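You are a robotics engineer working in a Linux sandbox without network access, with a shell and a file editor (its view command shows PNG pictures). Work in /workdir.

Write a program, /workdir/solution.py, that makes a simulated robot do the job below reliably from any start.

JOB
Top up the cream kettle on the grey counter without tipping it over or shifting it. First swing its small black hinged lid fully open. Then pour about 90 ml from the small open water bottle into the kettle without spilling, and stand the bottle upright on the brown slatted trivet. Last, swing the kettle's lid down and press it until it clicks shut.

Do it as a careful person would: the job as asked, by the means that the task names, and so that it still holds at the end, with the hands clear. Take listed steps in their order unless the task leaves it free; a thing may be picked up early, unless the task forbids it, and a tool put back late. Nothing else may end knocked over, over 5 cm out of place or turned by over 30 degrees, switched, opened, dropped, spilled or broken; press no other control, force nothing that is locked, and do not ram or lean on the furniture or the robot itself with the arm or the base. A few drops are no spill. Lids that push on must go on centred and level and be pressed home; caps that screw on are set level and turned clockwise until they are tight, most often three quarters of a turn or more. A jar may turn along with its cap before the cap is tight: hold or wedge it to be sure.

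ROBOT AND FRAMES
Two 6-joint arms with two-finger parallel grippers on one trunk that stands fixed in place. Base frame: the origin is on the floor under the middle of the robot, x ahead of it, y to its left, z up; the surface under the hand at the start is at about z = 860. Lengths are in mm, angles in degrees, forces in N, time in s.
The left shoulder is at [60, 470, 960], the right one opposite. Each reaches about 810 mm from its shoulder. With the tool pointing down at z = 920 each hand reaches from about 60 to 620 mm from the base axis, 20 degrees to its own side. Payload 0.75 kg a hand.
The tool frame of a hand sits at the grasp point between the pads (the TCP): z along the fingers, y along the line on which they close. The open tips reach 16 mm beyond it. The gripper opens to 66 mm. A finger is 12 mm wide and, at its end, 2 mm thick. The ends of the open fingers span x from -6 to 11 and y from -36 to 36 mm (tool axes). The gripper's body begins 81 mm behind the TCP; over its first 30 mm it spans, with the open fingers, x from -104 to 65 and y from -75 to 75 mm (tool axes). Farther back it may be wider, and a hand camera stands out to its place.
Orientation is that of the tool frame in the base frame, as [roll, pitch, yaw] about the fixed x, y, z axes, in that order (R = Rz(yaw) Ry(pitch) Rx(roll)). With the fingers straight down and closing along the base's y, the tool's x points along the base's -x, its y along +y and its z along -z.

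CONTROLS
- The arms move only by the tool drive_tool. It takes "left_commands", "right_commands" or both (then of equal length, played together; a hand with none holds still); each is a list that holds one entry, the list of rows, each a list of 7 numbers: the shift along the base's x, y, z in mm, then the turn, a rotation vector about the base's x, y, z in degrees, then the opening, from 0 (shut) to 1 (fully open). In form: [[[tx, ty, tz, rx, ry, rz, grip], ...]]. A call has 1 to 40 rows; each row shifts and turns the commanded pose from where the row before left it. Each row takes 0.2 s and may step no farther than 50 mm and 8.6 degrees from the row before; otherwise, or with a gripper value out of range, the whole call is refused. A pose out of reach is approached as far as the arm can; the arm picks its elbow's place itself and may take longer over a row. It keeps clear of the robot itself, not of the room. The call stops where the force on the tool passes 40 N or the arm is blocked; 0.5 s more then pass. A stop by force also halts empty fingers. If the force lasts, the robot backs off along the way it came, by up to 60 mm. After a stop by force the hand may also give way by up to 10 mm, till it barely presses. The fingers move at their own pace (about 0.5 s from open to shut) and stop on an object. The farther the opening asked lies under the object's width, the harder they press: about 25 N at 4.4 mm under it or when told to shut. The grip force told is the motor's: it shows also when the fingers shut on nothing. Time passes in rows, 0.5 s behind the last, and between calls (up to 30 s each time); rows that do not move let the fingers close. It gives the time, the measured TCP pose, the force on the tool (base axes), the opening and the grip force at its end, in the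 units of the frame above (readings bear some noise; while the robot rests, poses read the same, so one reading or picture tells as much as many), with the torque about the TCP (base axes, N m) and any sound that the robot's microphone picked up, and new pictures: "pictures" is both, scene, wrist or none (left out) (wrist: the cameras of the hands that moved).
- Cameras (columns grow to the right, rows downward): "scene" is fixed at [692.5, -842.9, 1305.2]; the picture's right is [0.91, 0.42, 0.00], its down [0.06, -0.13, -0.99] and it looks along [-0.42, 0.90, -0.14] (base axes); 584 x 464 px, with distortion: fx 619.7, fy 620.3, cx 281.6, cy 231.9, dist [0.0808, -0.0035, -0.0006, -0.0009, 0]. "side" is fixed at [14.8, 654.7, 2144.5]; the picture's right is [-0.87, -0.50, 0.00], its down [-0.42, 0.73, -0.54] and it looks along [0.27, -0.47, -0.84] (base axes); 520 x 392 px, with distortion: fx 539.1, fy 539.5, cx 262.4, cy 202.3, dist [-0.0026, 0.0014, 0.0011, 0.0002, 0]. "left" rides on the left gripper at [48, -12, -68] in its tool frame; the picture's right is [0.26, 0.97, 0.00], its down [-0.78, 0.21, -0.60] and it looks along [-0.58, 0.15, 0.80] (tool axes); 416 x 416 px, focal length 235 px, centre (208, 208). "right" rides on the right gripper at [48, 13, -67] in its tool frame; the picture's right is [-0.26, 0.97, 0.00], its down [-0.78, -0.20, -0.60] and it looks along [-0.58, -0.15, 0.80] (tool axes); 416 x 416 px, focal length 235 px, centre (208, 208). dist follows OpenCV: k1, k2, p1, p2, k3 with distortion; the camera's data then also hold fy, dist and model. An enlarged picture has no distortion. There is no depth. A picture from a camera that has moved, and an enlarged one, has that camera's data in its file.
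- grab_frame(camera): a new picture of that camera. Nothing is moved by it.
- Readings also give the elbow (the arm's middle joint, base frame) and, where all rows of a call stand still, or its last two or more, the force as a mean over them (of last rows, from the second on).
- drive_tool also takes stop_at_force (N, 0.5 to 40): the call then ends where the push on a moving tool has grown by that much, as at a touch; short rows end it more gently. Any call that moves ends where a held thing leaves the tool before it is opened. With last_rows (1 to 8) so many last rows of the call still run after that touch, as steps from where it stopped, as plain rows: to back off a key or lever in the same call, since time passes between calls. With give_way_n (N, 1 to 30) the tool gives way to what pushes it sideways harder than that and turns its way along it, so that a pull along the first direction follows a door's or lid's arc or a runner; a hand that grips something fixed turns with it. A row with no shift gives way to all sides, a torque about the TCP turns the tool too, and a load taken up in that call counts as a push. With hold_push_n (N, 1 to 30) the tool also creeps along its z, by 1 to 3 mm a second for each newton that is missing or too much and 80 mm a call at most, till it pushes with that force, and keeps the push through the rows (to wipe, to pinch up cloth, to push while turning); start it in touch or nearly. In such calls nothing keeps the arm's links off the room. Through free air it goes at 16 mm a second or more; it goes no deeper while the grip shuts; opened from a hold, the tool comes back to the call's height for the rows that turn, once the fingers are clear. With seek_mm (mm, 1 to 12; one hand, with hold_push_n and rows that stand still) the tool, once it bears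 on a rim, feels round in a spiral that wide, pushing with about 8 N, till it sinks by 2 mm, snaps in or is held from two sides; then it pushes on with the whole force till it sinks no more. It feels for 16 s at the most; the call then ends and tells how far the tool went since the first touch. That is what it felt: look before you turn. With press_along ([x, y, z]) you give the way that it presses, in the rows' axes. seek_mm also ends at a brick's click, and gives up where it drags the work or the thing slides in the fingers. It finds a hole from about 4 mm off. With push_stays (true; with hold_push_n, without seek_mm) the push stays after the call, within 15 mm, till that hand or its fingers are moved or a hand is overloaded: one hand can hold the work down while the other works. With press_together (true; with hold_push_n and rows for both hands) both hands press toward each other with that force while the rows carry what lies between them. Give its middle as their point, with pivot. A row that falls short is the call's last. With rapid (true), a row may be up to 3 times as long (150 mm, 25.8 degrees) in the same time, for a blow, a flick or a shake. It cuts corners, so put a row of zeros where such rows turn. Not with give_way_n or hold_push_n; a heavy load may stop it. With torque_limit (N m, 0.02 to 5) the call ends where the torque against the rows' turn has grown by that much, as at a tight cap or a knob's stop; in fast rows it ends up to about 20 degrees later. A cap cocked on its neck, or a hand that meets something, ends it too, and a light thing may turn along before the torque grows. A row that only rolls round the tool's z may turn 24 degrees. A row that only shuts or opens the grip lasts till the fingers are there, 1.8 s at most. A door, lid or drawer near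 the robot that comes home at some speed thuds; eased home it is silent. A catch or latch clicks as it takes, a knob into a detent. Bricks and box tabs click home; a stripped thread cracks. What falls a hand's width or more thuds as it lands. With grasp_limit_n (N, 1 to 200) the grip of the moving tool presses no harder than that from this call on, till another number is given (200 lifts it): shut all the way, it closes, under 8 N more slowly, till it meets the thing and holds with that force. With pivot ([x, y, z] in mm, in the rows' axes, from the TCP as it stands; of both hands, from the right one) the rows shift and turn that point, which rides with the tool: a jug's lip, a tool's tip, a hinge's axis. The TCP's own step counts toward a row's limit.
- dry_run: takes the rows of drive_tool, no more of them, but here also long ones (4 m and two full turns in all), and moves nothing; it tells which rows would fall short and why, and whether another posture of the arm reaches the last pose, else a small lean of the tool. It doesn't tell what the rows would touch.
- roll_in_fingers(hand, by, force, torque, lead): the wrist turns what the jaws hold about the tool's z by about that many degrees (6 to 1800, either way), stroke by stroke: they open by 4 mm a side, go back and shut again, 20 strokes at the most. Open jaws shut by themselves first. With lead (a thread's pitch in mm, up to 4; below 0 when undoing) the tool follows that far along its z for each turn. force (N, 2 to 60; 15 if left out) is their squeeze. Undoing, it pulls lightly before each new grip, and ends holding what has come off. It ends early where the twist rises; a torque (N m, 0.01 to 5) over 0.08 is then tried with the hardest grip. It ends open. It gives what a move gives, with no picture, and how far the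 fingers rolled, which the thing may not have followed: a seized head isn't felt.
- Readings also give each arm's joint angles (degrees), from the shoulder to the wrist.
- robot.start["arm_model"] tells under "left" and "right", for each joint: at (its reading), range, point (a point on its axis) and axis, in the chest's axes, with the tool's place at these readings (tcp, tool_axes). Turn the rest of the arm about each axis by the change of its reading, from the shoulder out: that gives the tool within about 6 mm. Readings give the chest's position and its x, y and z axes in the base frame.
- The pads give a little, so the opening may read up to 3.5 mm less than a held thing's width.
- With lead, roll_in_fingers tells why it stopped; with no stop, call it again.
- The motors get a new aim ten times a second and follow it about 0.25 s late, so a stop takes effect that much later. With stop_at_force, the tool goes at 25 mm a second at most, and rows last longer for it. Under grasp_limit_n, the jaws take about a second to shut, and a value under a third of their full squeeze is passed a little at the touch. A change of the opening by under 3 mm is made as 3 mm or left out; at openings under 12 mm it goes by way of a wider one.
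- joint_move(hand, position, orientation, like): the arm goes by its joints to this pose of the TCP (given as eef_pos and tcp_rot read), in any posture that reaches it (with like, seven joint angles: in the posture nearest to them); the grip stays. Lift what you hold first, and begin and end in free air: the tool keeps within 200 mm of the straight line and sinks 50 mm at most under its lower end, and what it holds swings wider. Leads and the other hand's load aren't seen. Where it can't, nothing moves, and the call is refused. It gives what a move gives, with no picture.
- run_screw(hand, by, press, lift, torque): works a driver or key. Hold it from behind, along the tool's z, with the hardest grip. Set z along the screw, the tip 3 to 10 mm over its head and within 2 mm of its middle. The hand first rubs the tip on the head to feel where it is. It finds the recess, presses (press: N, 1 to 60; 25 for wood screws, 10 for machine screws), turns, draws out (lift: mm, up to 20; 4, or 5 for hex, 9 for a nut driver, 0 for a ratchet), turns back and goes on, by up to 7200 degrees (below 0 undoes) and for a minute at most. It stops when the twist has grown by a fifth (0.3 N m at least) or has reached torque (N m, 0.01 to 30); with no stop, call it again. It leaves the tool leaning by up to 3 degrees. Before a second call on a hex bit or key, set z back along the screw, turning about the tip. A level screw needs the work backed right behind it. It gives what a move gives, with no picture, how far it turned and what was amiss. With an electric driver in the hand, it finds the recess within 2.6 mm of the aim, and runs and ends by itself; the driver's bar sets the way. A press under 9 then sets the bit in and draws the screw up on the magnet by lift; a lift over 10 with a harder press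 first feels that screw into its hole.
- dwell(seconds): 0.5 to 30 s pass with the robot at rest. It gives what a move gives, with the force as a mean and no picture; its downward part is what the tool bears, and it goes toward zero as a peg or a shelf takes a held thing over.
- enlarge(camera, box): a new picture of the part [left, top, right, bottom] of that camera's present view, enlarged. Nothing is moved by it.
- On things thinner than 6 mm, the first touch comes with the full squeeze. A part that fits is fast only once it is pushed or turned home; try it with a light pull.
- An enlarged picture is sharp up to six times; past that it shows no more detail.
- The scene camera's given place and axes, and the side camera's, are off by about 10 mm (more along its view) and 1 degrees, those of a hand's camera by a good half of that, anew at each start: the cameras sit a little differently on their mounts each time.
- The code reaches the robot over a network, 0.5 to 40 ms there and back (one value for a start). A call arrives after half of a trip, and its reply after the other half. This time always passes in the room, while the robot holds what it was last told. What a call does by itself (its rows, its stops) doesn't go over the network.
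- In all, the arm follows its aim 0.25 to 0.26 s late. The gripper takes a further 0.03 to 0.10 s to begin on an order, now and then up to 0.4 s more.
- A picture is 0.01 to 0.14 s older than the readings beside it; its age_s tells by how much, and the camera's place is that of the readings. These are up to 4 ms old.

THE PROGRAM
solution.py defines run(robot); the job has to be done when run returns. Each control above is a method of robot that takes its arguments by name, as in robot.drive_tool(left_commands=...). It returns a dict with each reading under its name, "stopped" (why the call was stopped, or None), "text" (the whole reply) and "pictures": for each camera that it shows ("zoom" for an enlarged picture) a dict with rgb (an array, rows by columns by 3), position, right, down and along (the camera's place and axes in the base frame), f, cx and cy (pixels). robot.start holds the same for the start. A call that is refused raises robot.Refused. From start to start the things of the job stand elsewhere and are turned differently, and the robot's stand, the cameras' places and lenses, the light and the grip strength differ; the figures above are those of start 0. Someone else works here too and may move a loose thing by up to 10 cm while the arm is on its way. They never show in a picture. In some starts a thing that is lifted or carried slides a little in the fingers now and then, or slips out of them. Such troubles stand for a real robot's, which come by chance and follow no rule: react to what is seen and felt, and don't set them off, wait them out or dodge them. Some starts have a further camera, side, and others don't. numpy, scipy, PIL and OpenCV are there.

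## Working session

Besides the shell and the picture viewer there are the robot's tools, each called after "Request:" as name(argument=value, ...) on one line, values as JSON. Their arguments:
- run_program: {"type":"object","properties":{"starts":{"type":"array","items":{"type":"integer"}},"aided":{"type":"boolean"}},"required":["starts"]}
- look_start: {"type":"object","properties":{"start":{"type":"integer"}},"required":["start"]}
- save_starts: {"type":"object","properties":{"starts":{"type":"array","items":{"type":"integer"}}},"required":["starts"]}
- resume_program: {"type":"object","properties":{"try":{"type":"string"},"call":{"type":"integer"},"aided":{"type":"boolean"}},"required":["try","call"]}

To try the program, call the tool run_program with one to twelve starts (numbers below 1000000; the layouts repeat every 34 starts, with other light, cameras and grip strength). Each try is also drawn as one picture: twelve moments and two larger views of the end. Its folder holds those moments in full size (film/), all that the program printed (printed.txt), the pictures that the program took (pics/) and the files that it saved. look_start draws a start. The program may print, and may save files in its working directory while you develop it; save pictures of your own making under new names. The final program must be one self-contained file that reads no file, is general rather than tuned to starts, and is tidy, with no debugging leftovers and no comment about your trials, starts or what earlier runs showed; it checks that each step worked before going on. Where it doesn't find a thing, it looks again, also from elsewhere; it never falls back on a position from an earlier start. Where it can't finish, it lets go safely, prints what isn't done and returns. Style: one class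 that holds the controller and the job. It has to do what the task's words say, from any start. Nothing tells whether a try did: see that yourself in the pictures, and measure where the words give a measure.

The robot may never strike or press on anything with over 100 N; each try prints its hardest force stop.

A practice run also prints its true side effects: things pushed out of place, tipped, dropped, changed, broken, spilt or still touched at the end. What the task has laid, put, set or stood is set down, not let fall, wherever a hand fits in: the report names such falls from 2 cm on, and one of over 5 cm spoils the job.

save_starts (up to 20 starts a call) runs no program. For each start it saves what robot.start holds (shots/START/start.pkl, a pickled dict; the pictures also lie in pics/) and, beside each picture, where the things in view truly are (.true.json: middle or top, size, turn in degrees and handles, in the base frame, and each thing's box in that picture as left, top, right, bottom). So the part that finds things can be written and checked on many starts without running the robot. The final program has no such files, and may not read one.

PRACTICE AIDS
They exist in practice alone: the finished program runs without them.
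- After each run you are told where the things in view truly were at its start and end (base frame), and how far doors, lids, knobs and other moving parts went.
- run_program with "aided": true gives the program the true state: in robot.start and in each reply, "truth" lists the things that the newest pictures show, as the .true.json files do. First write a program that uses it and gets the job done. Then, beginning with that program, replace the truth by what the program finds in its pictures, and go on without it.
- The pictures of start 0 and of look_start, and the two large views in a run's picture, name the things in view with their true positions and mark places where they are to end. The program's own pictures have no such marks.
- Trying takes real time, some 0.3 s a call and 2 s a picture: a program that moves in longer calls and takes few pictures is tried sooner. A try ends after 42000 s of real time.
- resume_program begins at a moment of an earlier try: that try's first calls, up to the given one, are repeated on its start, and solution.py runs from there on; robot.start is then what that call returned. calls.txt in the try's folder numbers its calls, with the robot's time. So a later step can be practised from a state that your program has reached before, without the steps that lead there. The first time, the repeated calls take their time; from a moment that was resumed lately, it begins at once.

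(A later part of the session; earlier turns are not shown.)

```bash
cd /workdir; cat src/10_head.py; cat src/50_lid.py
```

```text
"""Tops up a kettle: opens its lid, pours 90 ml from a bottle, puts the bottle on a trivet, shuts the lid.

All sensing is done with the two hand cameras. Outline models of the fingers, the kettle and the
bottle are fitted to their pictures; the fits place the things and also calibrate the arms.
Lengths are in mm and angles in degrees.
"""
import math
import warnings
from contextlib import suppress
from functools import partial
from itertools import product

import cv2
import numpy as np
from scipy.ndimage import maximum_filter1d
from scipy.spatial.distance import cdist
from scipy.spatial.transform import Rotation

POUR_ML = 90.0
POUR_TOLERANCE = 4.0
POUR_TIME = 12.0                                 # seconds for each helping
FLOW = 0.0025                                    # ml a second, for each squared ml beyond the brim
MAX_TILT = 103.0
COUNTER_Z = 860.0
CLUTTER_Z = 900.0                                # empty hands keep well above this on their way
UP = np.array([0.0, 0.0, 1.0])

HANDS = ("left", "right")
OTHER = {"left": "right", "right": "left"}
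JOINT_SIGN = {"left": np.array([-1, 1, 1, -1, 1, -1.0]), "right": np.ones(6)}
JOINT_LOW = np.array([-170, -100, 20, -168, -100, -168.0])
JOINT_HIGH = np.array([170, 65, 165, 168, 120, 168.0])
UPPER_ARM = np.array([60.0, 0.0, 300.0])
FOREARM = 300.0
HAND_LENGTH = 199.7
SOFTNESS = np.array([1.33, 0.215, 0.25, 5.7, 1.55, 5.7])   # of the joints, degrees per N m
FULL_OPENING = 66.0
PAD_X = 2.6                                      # the pads' middle in the tool frame

# Kettle frame: origin under the body's axis, x toward the handle.
HINGE = np.array([61.8, 0.0, 195.3])
KNOB = np.array([-12.7, 0.0, 219.1])
LID_FRONT = -42.3                                # its straight edge behind the spout
LID_UNDERSIDE = 187.8                            # of the plug that begins 4 mm behind that edge
RIM_Z = 196.0
LID_AJAR = 2.8                                   # resting on its catch
LID_OPEN = 82.0
LID_GRIP_OPENING = 42.0
HOOK_COST = 30.0                                 # of swinging the lid by its edge rather than its knob
KNOB_HOLD = np.array([PAD_X, 0.0, 8.5])          # where a pinched knob lies in the tool frame

# Bottle frame: origin under its axis. Outer radius by height.
BOTTLE_Z = np.array([0.0, 5.0, 127.0, 138.0, 145.0, 160.0, 190.0, 208.0])
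BOTTLE_R = np.array([28.0, 31.0, 31.0, 30.2, 28.6, 23.2, 13.5, 13.5])
BOTTLE_WALL = 0.75
LABEL = (31.3, 116.8)                            # radius and height of its lower edge
LIP = (11.0, 208.0)                              # radius and height of the edge that the water runs over
WATER_RADIUS = 30.0
LEVELS = np.arange(4.0, 112.0, 0.25)             # water levels that can be read, below the label
GRIP_HEIGHT = 96.0
BOTTLE_HOLD = np.array([PAD_X, 0.0, -7.0])       # where a held bottle's axis crosses the pads
BOTTLE_SQUEEZE = 20.0
GRIP_PITCHES = (0, 8, 18)
CARRY_HEIGHT = 35.0
TRIVET_TOP = 8.0

WORK_AREA = ((250, -420), (720, 540))

LIGHT, DARK, ORANGE, LINE = range(4)             # what lies on the inner side of an outline


class Trouble(Exception):
    """A step of the job can't be done."""


class Slipped(Exception):
    """The bottle has left the fingers."""


# ---------------------------------------------------------------- geometry

def vec(*values):
    return np.array(values, float)


def unit(v):
    v = np.asarray(v, float)
    return v / np.maximum(np.linalg.norm(v, axis=-1, keepdims=True), 1e-9)


def dot(a, b):
    return np.sum(np.asarray(a) * b, axis=-1)


def turn(axis, angle):
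    """Rotation matrices about a coordinate axis (0, 1 or 2), for one angle or an array of them."""
    angle = np.radians(angle)
    i, j = (axis + 1) % 3, (axis + 2) % 3
    R = np.zeros(np.shape(angle) + (3, 3))
    R[..., axis, axis] = 1
    R[..., i, i] = R[..., j, j] = np.cos(angle)
    R[..., j, i] = np.sin(angle)
    R[..., i, j] = -np.sin(angle)
    return R


def from_rotvec(v):
    return Rotation.from_rotvec(v, degrees=True).as_matrix()


def to_rotvec(R):
    return Rotation.from_matrix(R).as_rotvec(degrees=True)


def apply(R, v):
    return np.einsum("...ij,...j->...i", R, v)


def transpose(R):
    return np.swapaxes(R, -1, -2)


def swing(a, b):
    """The shortest rotation that takes direction a to direction b."""
    axis = np.cross(unit(a), unit(b))
    return from_rotvec(unit(axis) * math.degrees(math.atan2(np.linalg.norm(axis), unit(a) @ unit(b))))


def heading(v):
    return np.degrees(np.arctan2(v[..., 1], v[..., 0]))


def direction(azimuth, elevation=0.0):
    a, e = np.broadcast_arrays(np.radians(azimuth), np.radians(elevation))
    return np.stack([np.cos(a) * np.cos(e), np.sin(a) * np.cos(e), np.sin(e)], -1)


def wrap(angle):
    return (angle + 180.0) % 360.0 - 180.0


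def grid(*axes):
    """All combinations of the given values, one flat array for each axis."""
    return [a.ravel().astype(float) for a in np.meshgrid(*axes, indexing="ij")]


def lid_pose(angle):
    """Rotation and shift that take points of the shut lid to the lid at this angle (kettle frame)."""
    R = turn(1, angle)
    return R, HINGE - apply(R, HINGE)


def lid_top(radius):
    return 206 - 8 * np.minimum(radius / 58, 1) ** 2


def knob_grip(angle, azimuth, lean):
    """Tool axes, and the knob's place, for a pinch that leans from the lid's normal (kettle frame)."""
    R, t = lid_pose(angle)
    return R @ turn(2, azimuth) @ turn(1, 180.0 - lean), apply(R, KNOB) + t


def lever_grip(azimuth):
    """A pinch with the fingers' edges lying on the shut lid: tool axes (kettle frame), the knob's
    place in the tool frame, and how far behind the knob the fingers bear."""
    axes = turn(1, 6.0) @ turn(2, azimuth) @ turn(1, 108.7) @ turn(2, 180.0)
    back, side = grid(np.arange(0, 66, 3), (1, -1))
    edges = np.c_[-2.27 - 0.339 * back, side * (11.4 + 0.088 * back), 16.66 - back]
    hold = vec(PAD_X, 0, -9 if abs(azimuth) < 110 else 1)
    for _ in range(3):
        P = KNOB + (edges - hold) @ axes.T
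        gaps = np.where(np.hypot(P[:, 0], P[:, 1]) < 60, P[:, 2] - lid_top(np.hypot(P[:, 0], P[:, 1])), 99)
        hold[0] += gaps.min() / axes[2, 0]
    return axes, hold, P[gaps.argmin(), 0] - KNOB[0]


def hook_path(start, end, yaw, pitch, side):
    """A way to swing the lid with the open fingers, one above the other. The lower one dips in at the spout,
    scoops under the lid's plug and bears it; the upper one draws the open lid forward. Returns the lid's
    angles, the lower fingertip's places and the tool's axes (kettle frame), and that tip's place in the tool frame."""
    # The lid's angle, the tip's place behind the lid's front edge and above its underside, the tool's pitch.
    keys = [(LID_AJAR, -11, 25, 46), (LID_AJAR, -10, 3, 48), (LID_AJAR, -2, -6, 49), (LID_AJAR, 8, -8, 47),
            (9, 13, -6, 41), (25, 15, -1, 33)]
    if end > start:
        keys += [(55, 19, 0, pitch - 6), (end + 2 - 4 * math.sin(math.radians(abs(yaw))), 23, 0, pitch - 15)]
    else:
        depth = 14 + FULL_OPENING * math.sin(math.radians(start - pitch))
        keys[-1:] = [(24, 38, 0, 28), (50, 60, 0, 26), (start, depth, -1, pitch), (start, depth - 16, -1, pitch)]
        keys.reverse()
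    legs = [np.linspace(a, b, 6)[1:] for a, b in zip(keys, keys[1:])]
    angles, depths, heights, pitches = np.vstack([keys[:1]] + legs).T
    R, t = lid_pose(angles)
    tips = apply(R, np.c_[LID_FRONT + depths, 0 * depths, LID_UNDERSIDE + heights]) + t
    axes = turn(2, yaw) @ turn(1, 90.0 + pitches) @ turn(2, 90.0 * side)
    return angles, tips, axes, vec(PAD_X, -side * FULL_OPENING / 2, 16.7)


def bottle_grip(pitch):
    """The bottle's pose in the tool frame, for a tool that points down by pitch."""
    R = turn(1, 90.0 + pitch).T
    return R, BOTTLE_HOLD - GRIP_HEIGHT * R[:, 2]


def pour_poses(opening, azimuth, side, tilts):
    """Poses of the bottle that tilts toward azimuth over the kettle's opening, held from azimuth + side."""
    toward = direction(azimuth)
    back = np.interp(tilts, (0, 65), (150, 14))
    height = np.interp(tilts, (0, 30, 60, 80, 95, 110), (160, 135, 80, 46, 32, 26))
    tilted = turn(2, azimuth) @ turn(1, tilts)
    lip = opening - back[..., None] * toward + height[..., None] * UP
    return tilted @ turn(2, side), lip - tilted @ vec(LIP[0], 0, LIP[1])


def water_below(tilt, level=None):
    """Millilitres in the bottle up to a level on its axis; without one, all that it holds at this tilt."""
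    z, (sine, cosine) = np.arange(0.5, LIP[1]), (math.sin(math.radians(tilt)), math.cos(math.radians(tilt)))
    radius = np.interp(z, BOTTLE_Z, BOTTLE_R) - BOTTLE_WALL
    surface = LIP[1] * cosine - LIP[0] * sine if level is None else level * cosine
    u = np.clip((z * cosine - surface) / (radius * sine + 0.3), -1, 1)
    return float((radius ** 2 * (np.arccos(u) - u * np.sqrt(1 - u ** 2))).sum() / 1000)


def pouring_tilt(volume, amount):
    """The tilt at which this amount of the volume runs out in POUR_TIME. The flow goes with the square
    of what the bottle holds beyond its brim."""
    excess = (amount + math.sqrt(amount ** 2 + 4 * amount / (FLOW * POUR_TIME))) / 2
    tilts = np.arange(MAX_TILT, 55, -0.5)
    return float(np.interp(volume - excess, [water_below(tilt) for tilt in tilts], tilts))


# ---------------------------------------------------------------- arm model

def forward(shoulder, q):
    """Tool position and rotation, elbow and wrist for joint angles q (..., 6)."""
    q = np.asarray(q, float)
    base = turn(2, q[..., 0])
    elbow = shoulder + apply(base @ turn(1, q[..., 1]), UPPER_ARM)
    fore = base @ turn(1, q[..., 1] + q[..., 2])
    wrist = elbow + FOREARM * fore[..., 2]
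    R = fore @ turn(2, q[..., 3]) @ turn(1, q[..., 4]) @ turn(2, q[..., 5])
    return wrist + HAND_LENGTH * R[..., 2], R, elbow, wrist


def inverse(shoulder, p, R, branch):
    """Joint angles for tool poses; branch is the sign of the wrist's bend. NaN where out of reach."""
    w = p - HAND_LENGTH * R[..., 2] - shoulder
    d, upper = np.linalg.norm(w, axis=-1), np.linalg.norm(UPPER_ARM)
    crank = math.degrees(math.atan2(UPPER_ARM[0], UPPER_ARM[2]))
    with np.errstate(invalid="ignore"):
        lift = np.degrees(np.arccos((upper ** 2 + d ** 2 - FOREARM ** 2) / (2 * upper * d)))
        bend = np.degrees(np.arccos((d ** 2 - upper ** 2 - FOREARM ** 2) / (2 * upper * FOREARM)))
    q1 = heading(w)
    q2 = np.degrees(np.arctan2(np.hypot(w[..., 0], w[..., 1]), w[..., 2])) - lift - crank
    q3 = bend + crank
    M = transpose(turn(2, q1) @ turn(1, q2 + q3)) @ R
    q4 = np.degrees(np.arctan2(branch * M[..., 1, 2], branch * M[..., 0, 2]))
    q5 = branch * np.degrees(np.arccos(np.clip(M[..., 2, 2], -1, 1)))
    q6 = np.degrees(np.arctan2(branch * M[..., 2, 1], -branch * M[..., 2, 0]))
    return np.stack([q1, q2, q3, q4, q5, q6], -1)


def joint_room(q):
    """How far the joints are from their nearest limit; negative where beyond it or out of reach."""
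    return np.nan_to_num(np.minimum(q - JOINT_LOW, JOINT_HIGH - q).min(-1), nan=-99.0)


def gravity_load(q, payload=0.0):
    """Torque of gravity on each joint, in N m."""
    p, R, elbow, wrist = forward(np.zeros(3), q)
    base = turn(2, q[0])
    fore = base @ turn(1, q[1] + q[2])
    axes = np.array([UP, base[:, 1], base[:, 1], fore[:, 2], (fore @ turn(2, q[3]))[:, 1], R[:, 2]])
    pivots = np.array([0 * UP, 0 * UP, elbow, wrist, wrist, wrist])
    masses = ((0.8, 0.68 * elbow, 1), (0.73, elbow + 0.57 * (wrist - elbow), 2),
              (0.72, wrist + R @ vec(-10, 0, 91), 5), (payload, p, 5))
    return sum(dot(np.cross(centre - pivots, -9.81e-3 * mass * UP), axes) * (np.arange(6) <= last)
               for mass, centre, last in masses)


def hand_spheres(opening):
    """Spheres (x, y, z, radius) in the tool frame that cover the fingers, then the rest of the hand."""
    fingers = []
    for side in (1, -1):
        for back in (1, 12, 24, 38, 52, 66, 80):
            k, y = min(back, 66), opening / 2
            fingers += [(-1 - 0.34 * k, side * (y + 2 + 0.09 * k), 16 - back, 2),
                        (6.5 + 0.24 * k, side * (y + 2 + 0.09 * k), 16 - back, 2),
                        (PAD_X, side * (y + 1 + 0.38 * k), 16 - back, 2)]
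    body = [(x, y, -97, 19) for x in (-13, 13) for y in (-60, -30, 0, 30, 60)]
    body += [(52, -10, -78, 15), (52, 10, -78, 15), (-85, 0, -122, 40), (-42, 0, -130, 26),
             (0, 0, -130, 38), (0, 0, -165, 33), (0, 0, -200, 38)]
    return np.array(fingers, float), np.array(body, float)


def solid_distance(radial, axial):
    """Distance from a cylinder-like solid, given the distances from its wall and from its ends."""
    return np.hypot(np.maximum(radial, 0), np.maximum(axial, 0)) + np.minimum(np.maximum(radial, axial), 0)


def kettle_distance(P):
    """Distance of points in the kettle frame from its body, spout, handle, hinge and switch."""
    x, y, z = np.moveaxis(P, -1, 0)
    parts = [solid_distance(np.hypot(x, y) - (81 - 0.105 * np.clip(z, 0, RIM_Z)), z - RIM_Z - 2),
             solid_distance(np.abs(y) - 11, np.maximum(np.abs(x - 100) - 40, np.abs(z - 108) - 85))]
    for centre, radius in (((-68, 0, 186), 14), ((62, 0, 202), 11), ((50, -85, 20), 28)):
        parts.append(np.linalg.norm(P - centre, axis=-1) - radius)
    return np.minimum.reduce(parts)


def lid_distance(P, angle, knob=True):
    """Distance of points in the kettle frame from the lid at this angle."""
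    R, t = lid_pose(angle)
    P = apply(transpose(R), P - t)
    radius = np.hypot(P[..., 0], P[..., 1])
    d = solid_distance(np.maximum(radius - 59, LID_FRONT - P[..., 0]),
                       np.maximum(P[..., 2] - lid_top(radius), 193 - P[..., 2]))
    return np.minimum(d, np.linalg.norm(P - KNOB + 3 * UP, axis=-1) - 12) if knob else d


def bottle_distance(P):
    """Distance of points in the bottle frame from the bottle."""
    radius = np.maximum(np.interp(P[..., 2], BOTTLE_Z, BOTTLE_R), 17)
    return solid_distance(np.hypot(P[..., 0], P[..., 1]) - radius, np.abs(P[..., 2] - 104) - 104)


def room_distance(P, left):
    """Distance from the counter and from the zones along the walls and beside the work area, which ends at y = left."""
    x, y, z = np.moveaxis(P, -1, 0)
    return np.minimum.reduce([
        z - COUNTER_Z - TRIVET_TOP - 4, 735 - x,
        solid_distance(520 - x, 1440 - z),
        solid_distance(np.maximum(440 - x, left - y), z - 1200),
        solid_distance(np.maximum(300 - x, left + 40 - y), z - 940),
        solid_distance(np.maximum(440 - x, y + 380), z - 985),
        solid_distance(np.hypot(x + 60, y) - 110, z - 2000)])

    # ------------------------------------------------------------ the lid

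    def feasible(self, q):
        """Whether paths of joint angles (..., steps, 6) keep off limits, wrist flips and a stretched arm."""
        with np.errstate(invalid="ignore"):
            return ((joint_room(q).min(-1) > 3) & (np.abs(q[..., 4]).min(-1) > 10) & (q[..., 2].min(-1) > 36)
                    & (np.abs(np.diff(q, axis=-2)).max((-1, -2)) < 45))

    @staticmethod
    def strain(q):
        """A cost for paths that stretch the arm or come near its limits."""
        return (np.interp(q[..., 2].min(-1), (36, 62, 80), (85, 14, 0)) + np.maximum(14 - joint_room(q).min(-1), 0)
                + np.maximum(20 - np.abs(q[..., 4]).min(-1), 0))

    def body_gap(self, hand, q, lid=None):
        """The least gap between the things and an arm at q, fingers apart."""
        centres, radii, body = self.spheres(hand, q, LID_GRIP_OPENING)
        return (self.obstacle_distance(centres[..., body:, :], lid=lid) - radii[body:]).min()

    def plan_lever(self, tried):
        R, t = self.standing(self.kettle)
        plans = []
        for hand, azimuth, branch, standoff in product(HANDS, range(-180, 180, 5), (1, -1), (75, 45)):
            axes, hold, lever = lever_grip(azimuth)
            away = unit(UP - 40 / standoff * axes[:, 2])
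            Rs = R @ turn(1, vec(0, 0, 0, 10)) @ axes
            way = (KNOB + vec(standoff, 30, -3, 5)[:, None] * away) @ R.T + t
            q = self.solve(hand, way - apply(Rs, hold), Rs, branch)
            if self.feasible(q) and (gap := self.body_gap(hand, q)) > 2:
                cost = (self.strain(q) - lever - np.interp(gap, (2, 8, 20), (-10, 8, 20))
                        + 30 * math.sin(math.radians(azimuth)) ** 2 - 0.4 * standoff
                        + 0.15 * abs(q[2, 4]) + 15 * sum(h == hand and abs(wrap(a - azimuth)) < 15 for h, a in tried))
                plans.append((cost, hand, azimuth, (KNOB, axes, hold, branch), away, standoff))
        if not plans:
            raise Trouble("no hand can get at the lid's knob")
        return min(plans, key=lambda plan: plan[0])[1:]

    def pinch_knob(self, hand):
        return 11 < self.set_opening(hand, 0) < 28

    def leave_knob(self, hand, away, distance):
        self.relax(hand)
        self.set_opening(hand, LID_GRIP_OPENING)
        self.retreat(hand, self.pose(hand)[0] + distance * self.standing(self.kettle)[0] @ away)
        self.set_opening(hand, FULL_OPENING)

    def unlatch(self, tried):
        """Prises the lid off its catch. A plain pull would tip the light kettle, so the fingers pinch the
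        knob, bear on the lid behind it and lever it up."""
        hand, azimuth, grip, away, standoff = self.plan_lever(tried)
        tried.append((hand, azimuth))
        self.park(OTHER[hand])
        shift = self.close_in(hand, "kettle", grip, away, (standoff, 35))
        if shift is None:
            return hand
        (R, t), (_, axes, hold, _) = self.standing(self.kettle), grip
        p = R @ (KNOB - axes @ hold) + t + shift
        self.set_opening(hand, LID_GRIP_OPENING)
        self.glide(hand, p + 12 * UP, R @ axes, within=1.5)
        self.follow(hand, self.line(hand, p - 4 * UP, R @ axes, 4), 5, learn=False)
        if self.pinch_knob(hand):
            p, start = self.pose(hand)
            knob = first = p + start @ hold
            lowest = knob[2]
            for step in range(1, 13):
                turned = from_rotvec(1.2 * vec(step - 1, step)[:, None] * R[:, 1]) @ start
                before, q = self.solve(hand, np.r_[first[:2], knob[2]] - turned @ hold, turned)
                force = vec(-min(0.4 * step, 1.2), 0, np.interp(step, (4, 12), (-2, 2)))
                torque = min(0.15 * step, 0.6) * R[:, 1]
                if joint_room(q) < -4 or self.bear(hand, q, q - before, np.r_[R @ force, torque]):
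                    break
                p, now = self.pose(hand)
                knob = p + now @ hold
                lowest = min(lowest, knob[2])
                if knob[2] > lowest + 3:
                    self.relax(hand)
                    self.glide(hand, p + 4 * UP, from_rotvec(2 * R[:, 1]) @ now)
                    break
        self.leave_knob(hand, away, standoff - 5)
        return hand

    def plan_pinch(self, start, end, tried):
        """A pinch on the knob that can take the lid from one angle to another. The pads stay square to
        the lid, and the tool may pivot about them on the way."""
        R, t = self.standing(self.kettle)
        s = np.linspace(0, 1, 9)
        angles = start + s * (end - start)
        leans = np.arange(-80, 81, 10)
        azimuth, first, last, branch = grid(np.arange(0, 360, 10), leans, leans, (1, -1))
        axes, knob = knob_grip(angles, azimuth[:, None], first[:, None] + s * (last - first)[:, None])
        away = unit(0.5 * lid_pose(angles[::8])[0][..., 2] - axes[:, ::8, :, 2])
        steps = np.r_[0, 0, np.arange(9), 8]
        P = (knob - apply(axes, KNOB_HOLD))[:, steps]
        P[:, :2] += vec(70, 35)[:, None] * away[:, :1]
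        P[:, -1] += 40 * away[:, 1]
        plans = []
        for hand in HANDS:
            q = self.solve(hand, P @ R.T + t, R @ axes[:, steps], branch[:, None])
            cost = (self.strain(q) + 0.4 * np.maximum(np.maximum(np.abs(first), np.abs(last)) - 50, 0)
                    + 0.05 * np.abs(last - first) + 0.5 * np.clip(first, -10, 60)
                    + 0.02 * np.abs(np.diff(q, axis=1)).sum((1, 2)))
            for h, a in tried:
                cost += 15 * (h == hand) * (np.abs(wrap(azimuth - a)) < 25)
            good = np.flatnonzero(self.feasible(q))
            for i in good[np.argsort(cost[good])][:600]:
                if all(self.body_gap(hand, q[i, k], angles[steps[k]]) > 12
                       and self.clearance(hand, q[i, k], LID_GRIP_OPENING, skip=("lid", "arm")) > 5
                       for k in (2, 10, 0, 11, 4, 6, 8)):
                    way = knob_grip(np.linspace(start, end, 28), azimuth[i], np.linspace(first[i], last[i], 28))
                    plans.append((cost[i], hand, azimuth[i],
                                  partial(self.pinch_lid, hand, *way, branch[i], away[i], end)))
                    break
        return plans

    def plan_hook(self, start, end, tried):
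        R, t = self.standing(self.kettle)
        plans = []
        for hand, yaw, pitch, side, branch in product(HANDS, range(-32, 33, 8), (30, 36, 42), (1, -1), (1, -1)):
            angles, tips, axes, hold = hook_path(start, end, yaw, pitch, side)
            steps = np.r_[0, 0, np.arange(0, len(tips), 5), -1]
            back = np.r_[95, 50, np.zeros(len(steps) - 3), 55][:, None]
            P = tips[steps] - apply(axes[steps], hold + back * UP)
            q = self.solve(hand, P @ R.T + t, R @ axes[steps], branch)
            if self.feasible(q) and all(self.body_gap(hand, pose, angle) > 8 for pose, angle in zip(q, angles[steps])):
                cost = (HOOK_COST + self.strain(q) + 0.03 * yaw ** 2 + 0.3 * abs(pitch - 40)
                        + 0.02 * np.abs(np.diff(q, axis=0)).sum()
                        + 15 * sum(h == hand and a == 360 + side for h, a in tried))
                plans.append((cost, hand, 360 + side, partial(self.hook_lid, hand, tips, axes, hold, branch)))
        return plans

    def pinch_lid(self, hand, axes, knob, branch, away, end):
        """Takes the lid by its knob along a way; down on its catch, it is pressed home as well."""
        shift = self.close_in(hand, "kettle", (knob[0], axes[0], KNOB_HOLD, branch), away[0], (70, 35))
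        if shift is None:
            return
        R, t = self.standing(self.kettle)
        P, axes = (knob - apply(axes, KNOB_HOLD)) @ R.T + t + shift, R @ axes
        self.set_opening(hand, LID_GRIP_OPENING)
        self.glide(hand, P[0] + 10 * R @ away[0], axes[0], within=1.5)
        self.glide(hand, P[0], axes[0], 5, within=1.5)
        path = self.solve(hand, P, axes)
        if joint_room(path).min() < -4 or not self.pinch_knob(hand):
            return self.leave_knob(hand, away[0], 65)
        self.work_along(hand, path[1:], 6)
        if end < LID_AJAR:
            self.press_home(hand)
        self.leave_knob(hand, away[1], 40)

    def hook_lid(self, hand, tips, axes, hold, branch):
        """Takes the lid by its front edge along a way."""
        shift = self.close_in(hand, "kettle", (tips[0], axes[0], hold, branch), -axes[0, :, 2], (95, 50))
        if shift is None:
            return
        R, t = self.standing(self.kettle)
        P, axes = (tips - apply(axes, hold)) @ R.T + t + shift, R @ axes
        path = self.solve(hand, P, axes)
        if joint_room(path).min() > -4:
            self.glide(hand, P[0], axes[0], 8, within=1.0)
            self.work_along(hand, path[1:], 5)
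        p, now = self.pose(hand)
        self.retreat(hand, p - 55 * now[:, 2])

    def work_along(self, hand, path, speed):
        """Follows a path; after a stop it tries once more from where it has got to."""
        if self.follow(hand, path, speed, learn=False):
            self.follow(hand, path[np.abs(path - self.angles(hand)).max(1).argmin():], speed, learn=False)

    def swing_lid(self, end, tried):
        """Swings the lid to the angle end, by its knob or, where that is hard to reach, by its edge."""
        plans = self.plan_pinch(self.lid, end, tried)
        if abs(end - self.lid) > 45:
            plans += self.plan_hook(self.lid, end, tried)
        if not plans:
            raise Trouble("no hand can swing the lid")
        _, hand, manner, action = min(plans, key=lambda plan: plan[0])
        tried.append((hand, manner))
        self.park(OTHER[hand])
        action()
        return hand

    def press_home(self, hand):
        """Presses down on the pinched knob, harder step by step, till the catch clicks."""
        level, R = self.pose(hand)
        for force in range(3, 28, 3):
            if "click" in self.heard:
                return
            p = np.r_[level[:2], self.pose(hand)[0][2]]
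            before, q = self.solve(hand, p - vec(0, 1.5)[:, None] * UP, R)
            if self.bear(hand, q, q - before, vec(0, 0, -force, 0, 0, 0)):
                return

    def measure_lid(self, hand, expected):
        """Reads the lid's angle from enlarged pictures taken from beside the hinge's axis. It takes more
        of them while the reading is weak, unexpected or halfway between shut and ajar."""
        self.lid, readings = None, []
        for attempt in range(5):
            R, t = self.standing(self.kettle)
            if self.look_at(hand, t + 190 * UP, (280, 350, 430), (14, 20), ("kettle",), novelty=0.2 + 0.3 * attempt,
                            liking=lambda eye: 30 * np.abs(unit(eye - t) @ R[:, 1]) - 10 * unit(eye - t) @ R[:, 0]):
                view = self.snapshot(hand, t + 140 * UP, 190)
                seen = self.sight(view, "kettle")
                if seen:
                    score, angle = lid_in_view(view, view["axes"].T @ seen[0], to_camera(view, seen[1]))
                    backed = any(abs(angle - other) < 10 for other in [expected] + [a for s, a in readings if s > 0.5])
                    readings.append((score, angle))
                    if score > 0.6 and backed and abs(angle - LID_AJAR / 2) > 0.7:
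                        break
        scores, angles = np.reshape(readings, (-1, 2)).T
        if scores.max(initial=0) < 0.25:
            raise Trouble("the lid can't be made out")
        alike = np.abs(angles - angles[:, None]) < 15
        chosen = alike[np.argmax(alike @ scores ** 2)]
        return np.average(angles[chosen], weights=scores[chosen] ** 2)

    def open_lid(self):
        levers, swings = [], []
        for _ in range(8):
            if self.lid == 0:
                hand = self.unlatch(levers)
                angle = self.measure_lid(hand, LID_AJAR)
            else:
                hand = self.swing_lid(LID_OPEN + 1 + len(swings), swings)
                angle = self.measure_lid(hand, LID_OPEN)
            self.lid = LID_OPEN if angle > 70 else LID_AJAR if angle > LID_AJAR / 2 else 0.0
            if self.lid == LID_OPEN:
                return self.park(hand)
        raise Trouble("the lid would not open")

    def close_lid(self):
        swings = []
        for _ in range(5):
            self.heard = ""
            hand = self.swing_lid(LID_AJAR - 1, swings)
            clicked = "click" in self.heard
            angle = self.measure_lid(hand, 0.0)
            self.lid = LID_OPEN if angle > 70 else 0.0 if clicked or angle < LID_AJAR / 4 else LID_AJAR
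            if self.lid == 0:
                return self.park(hand)
        raise Trouble("the lid would not click shut")
```

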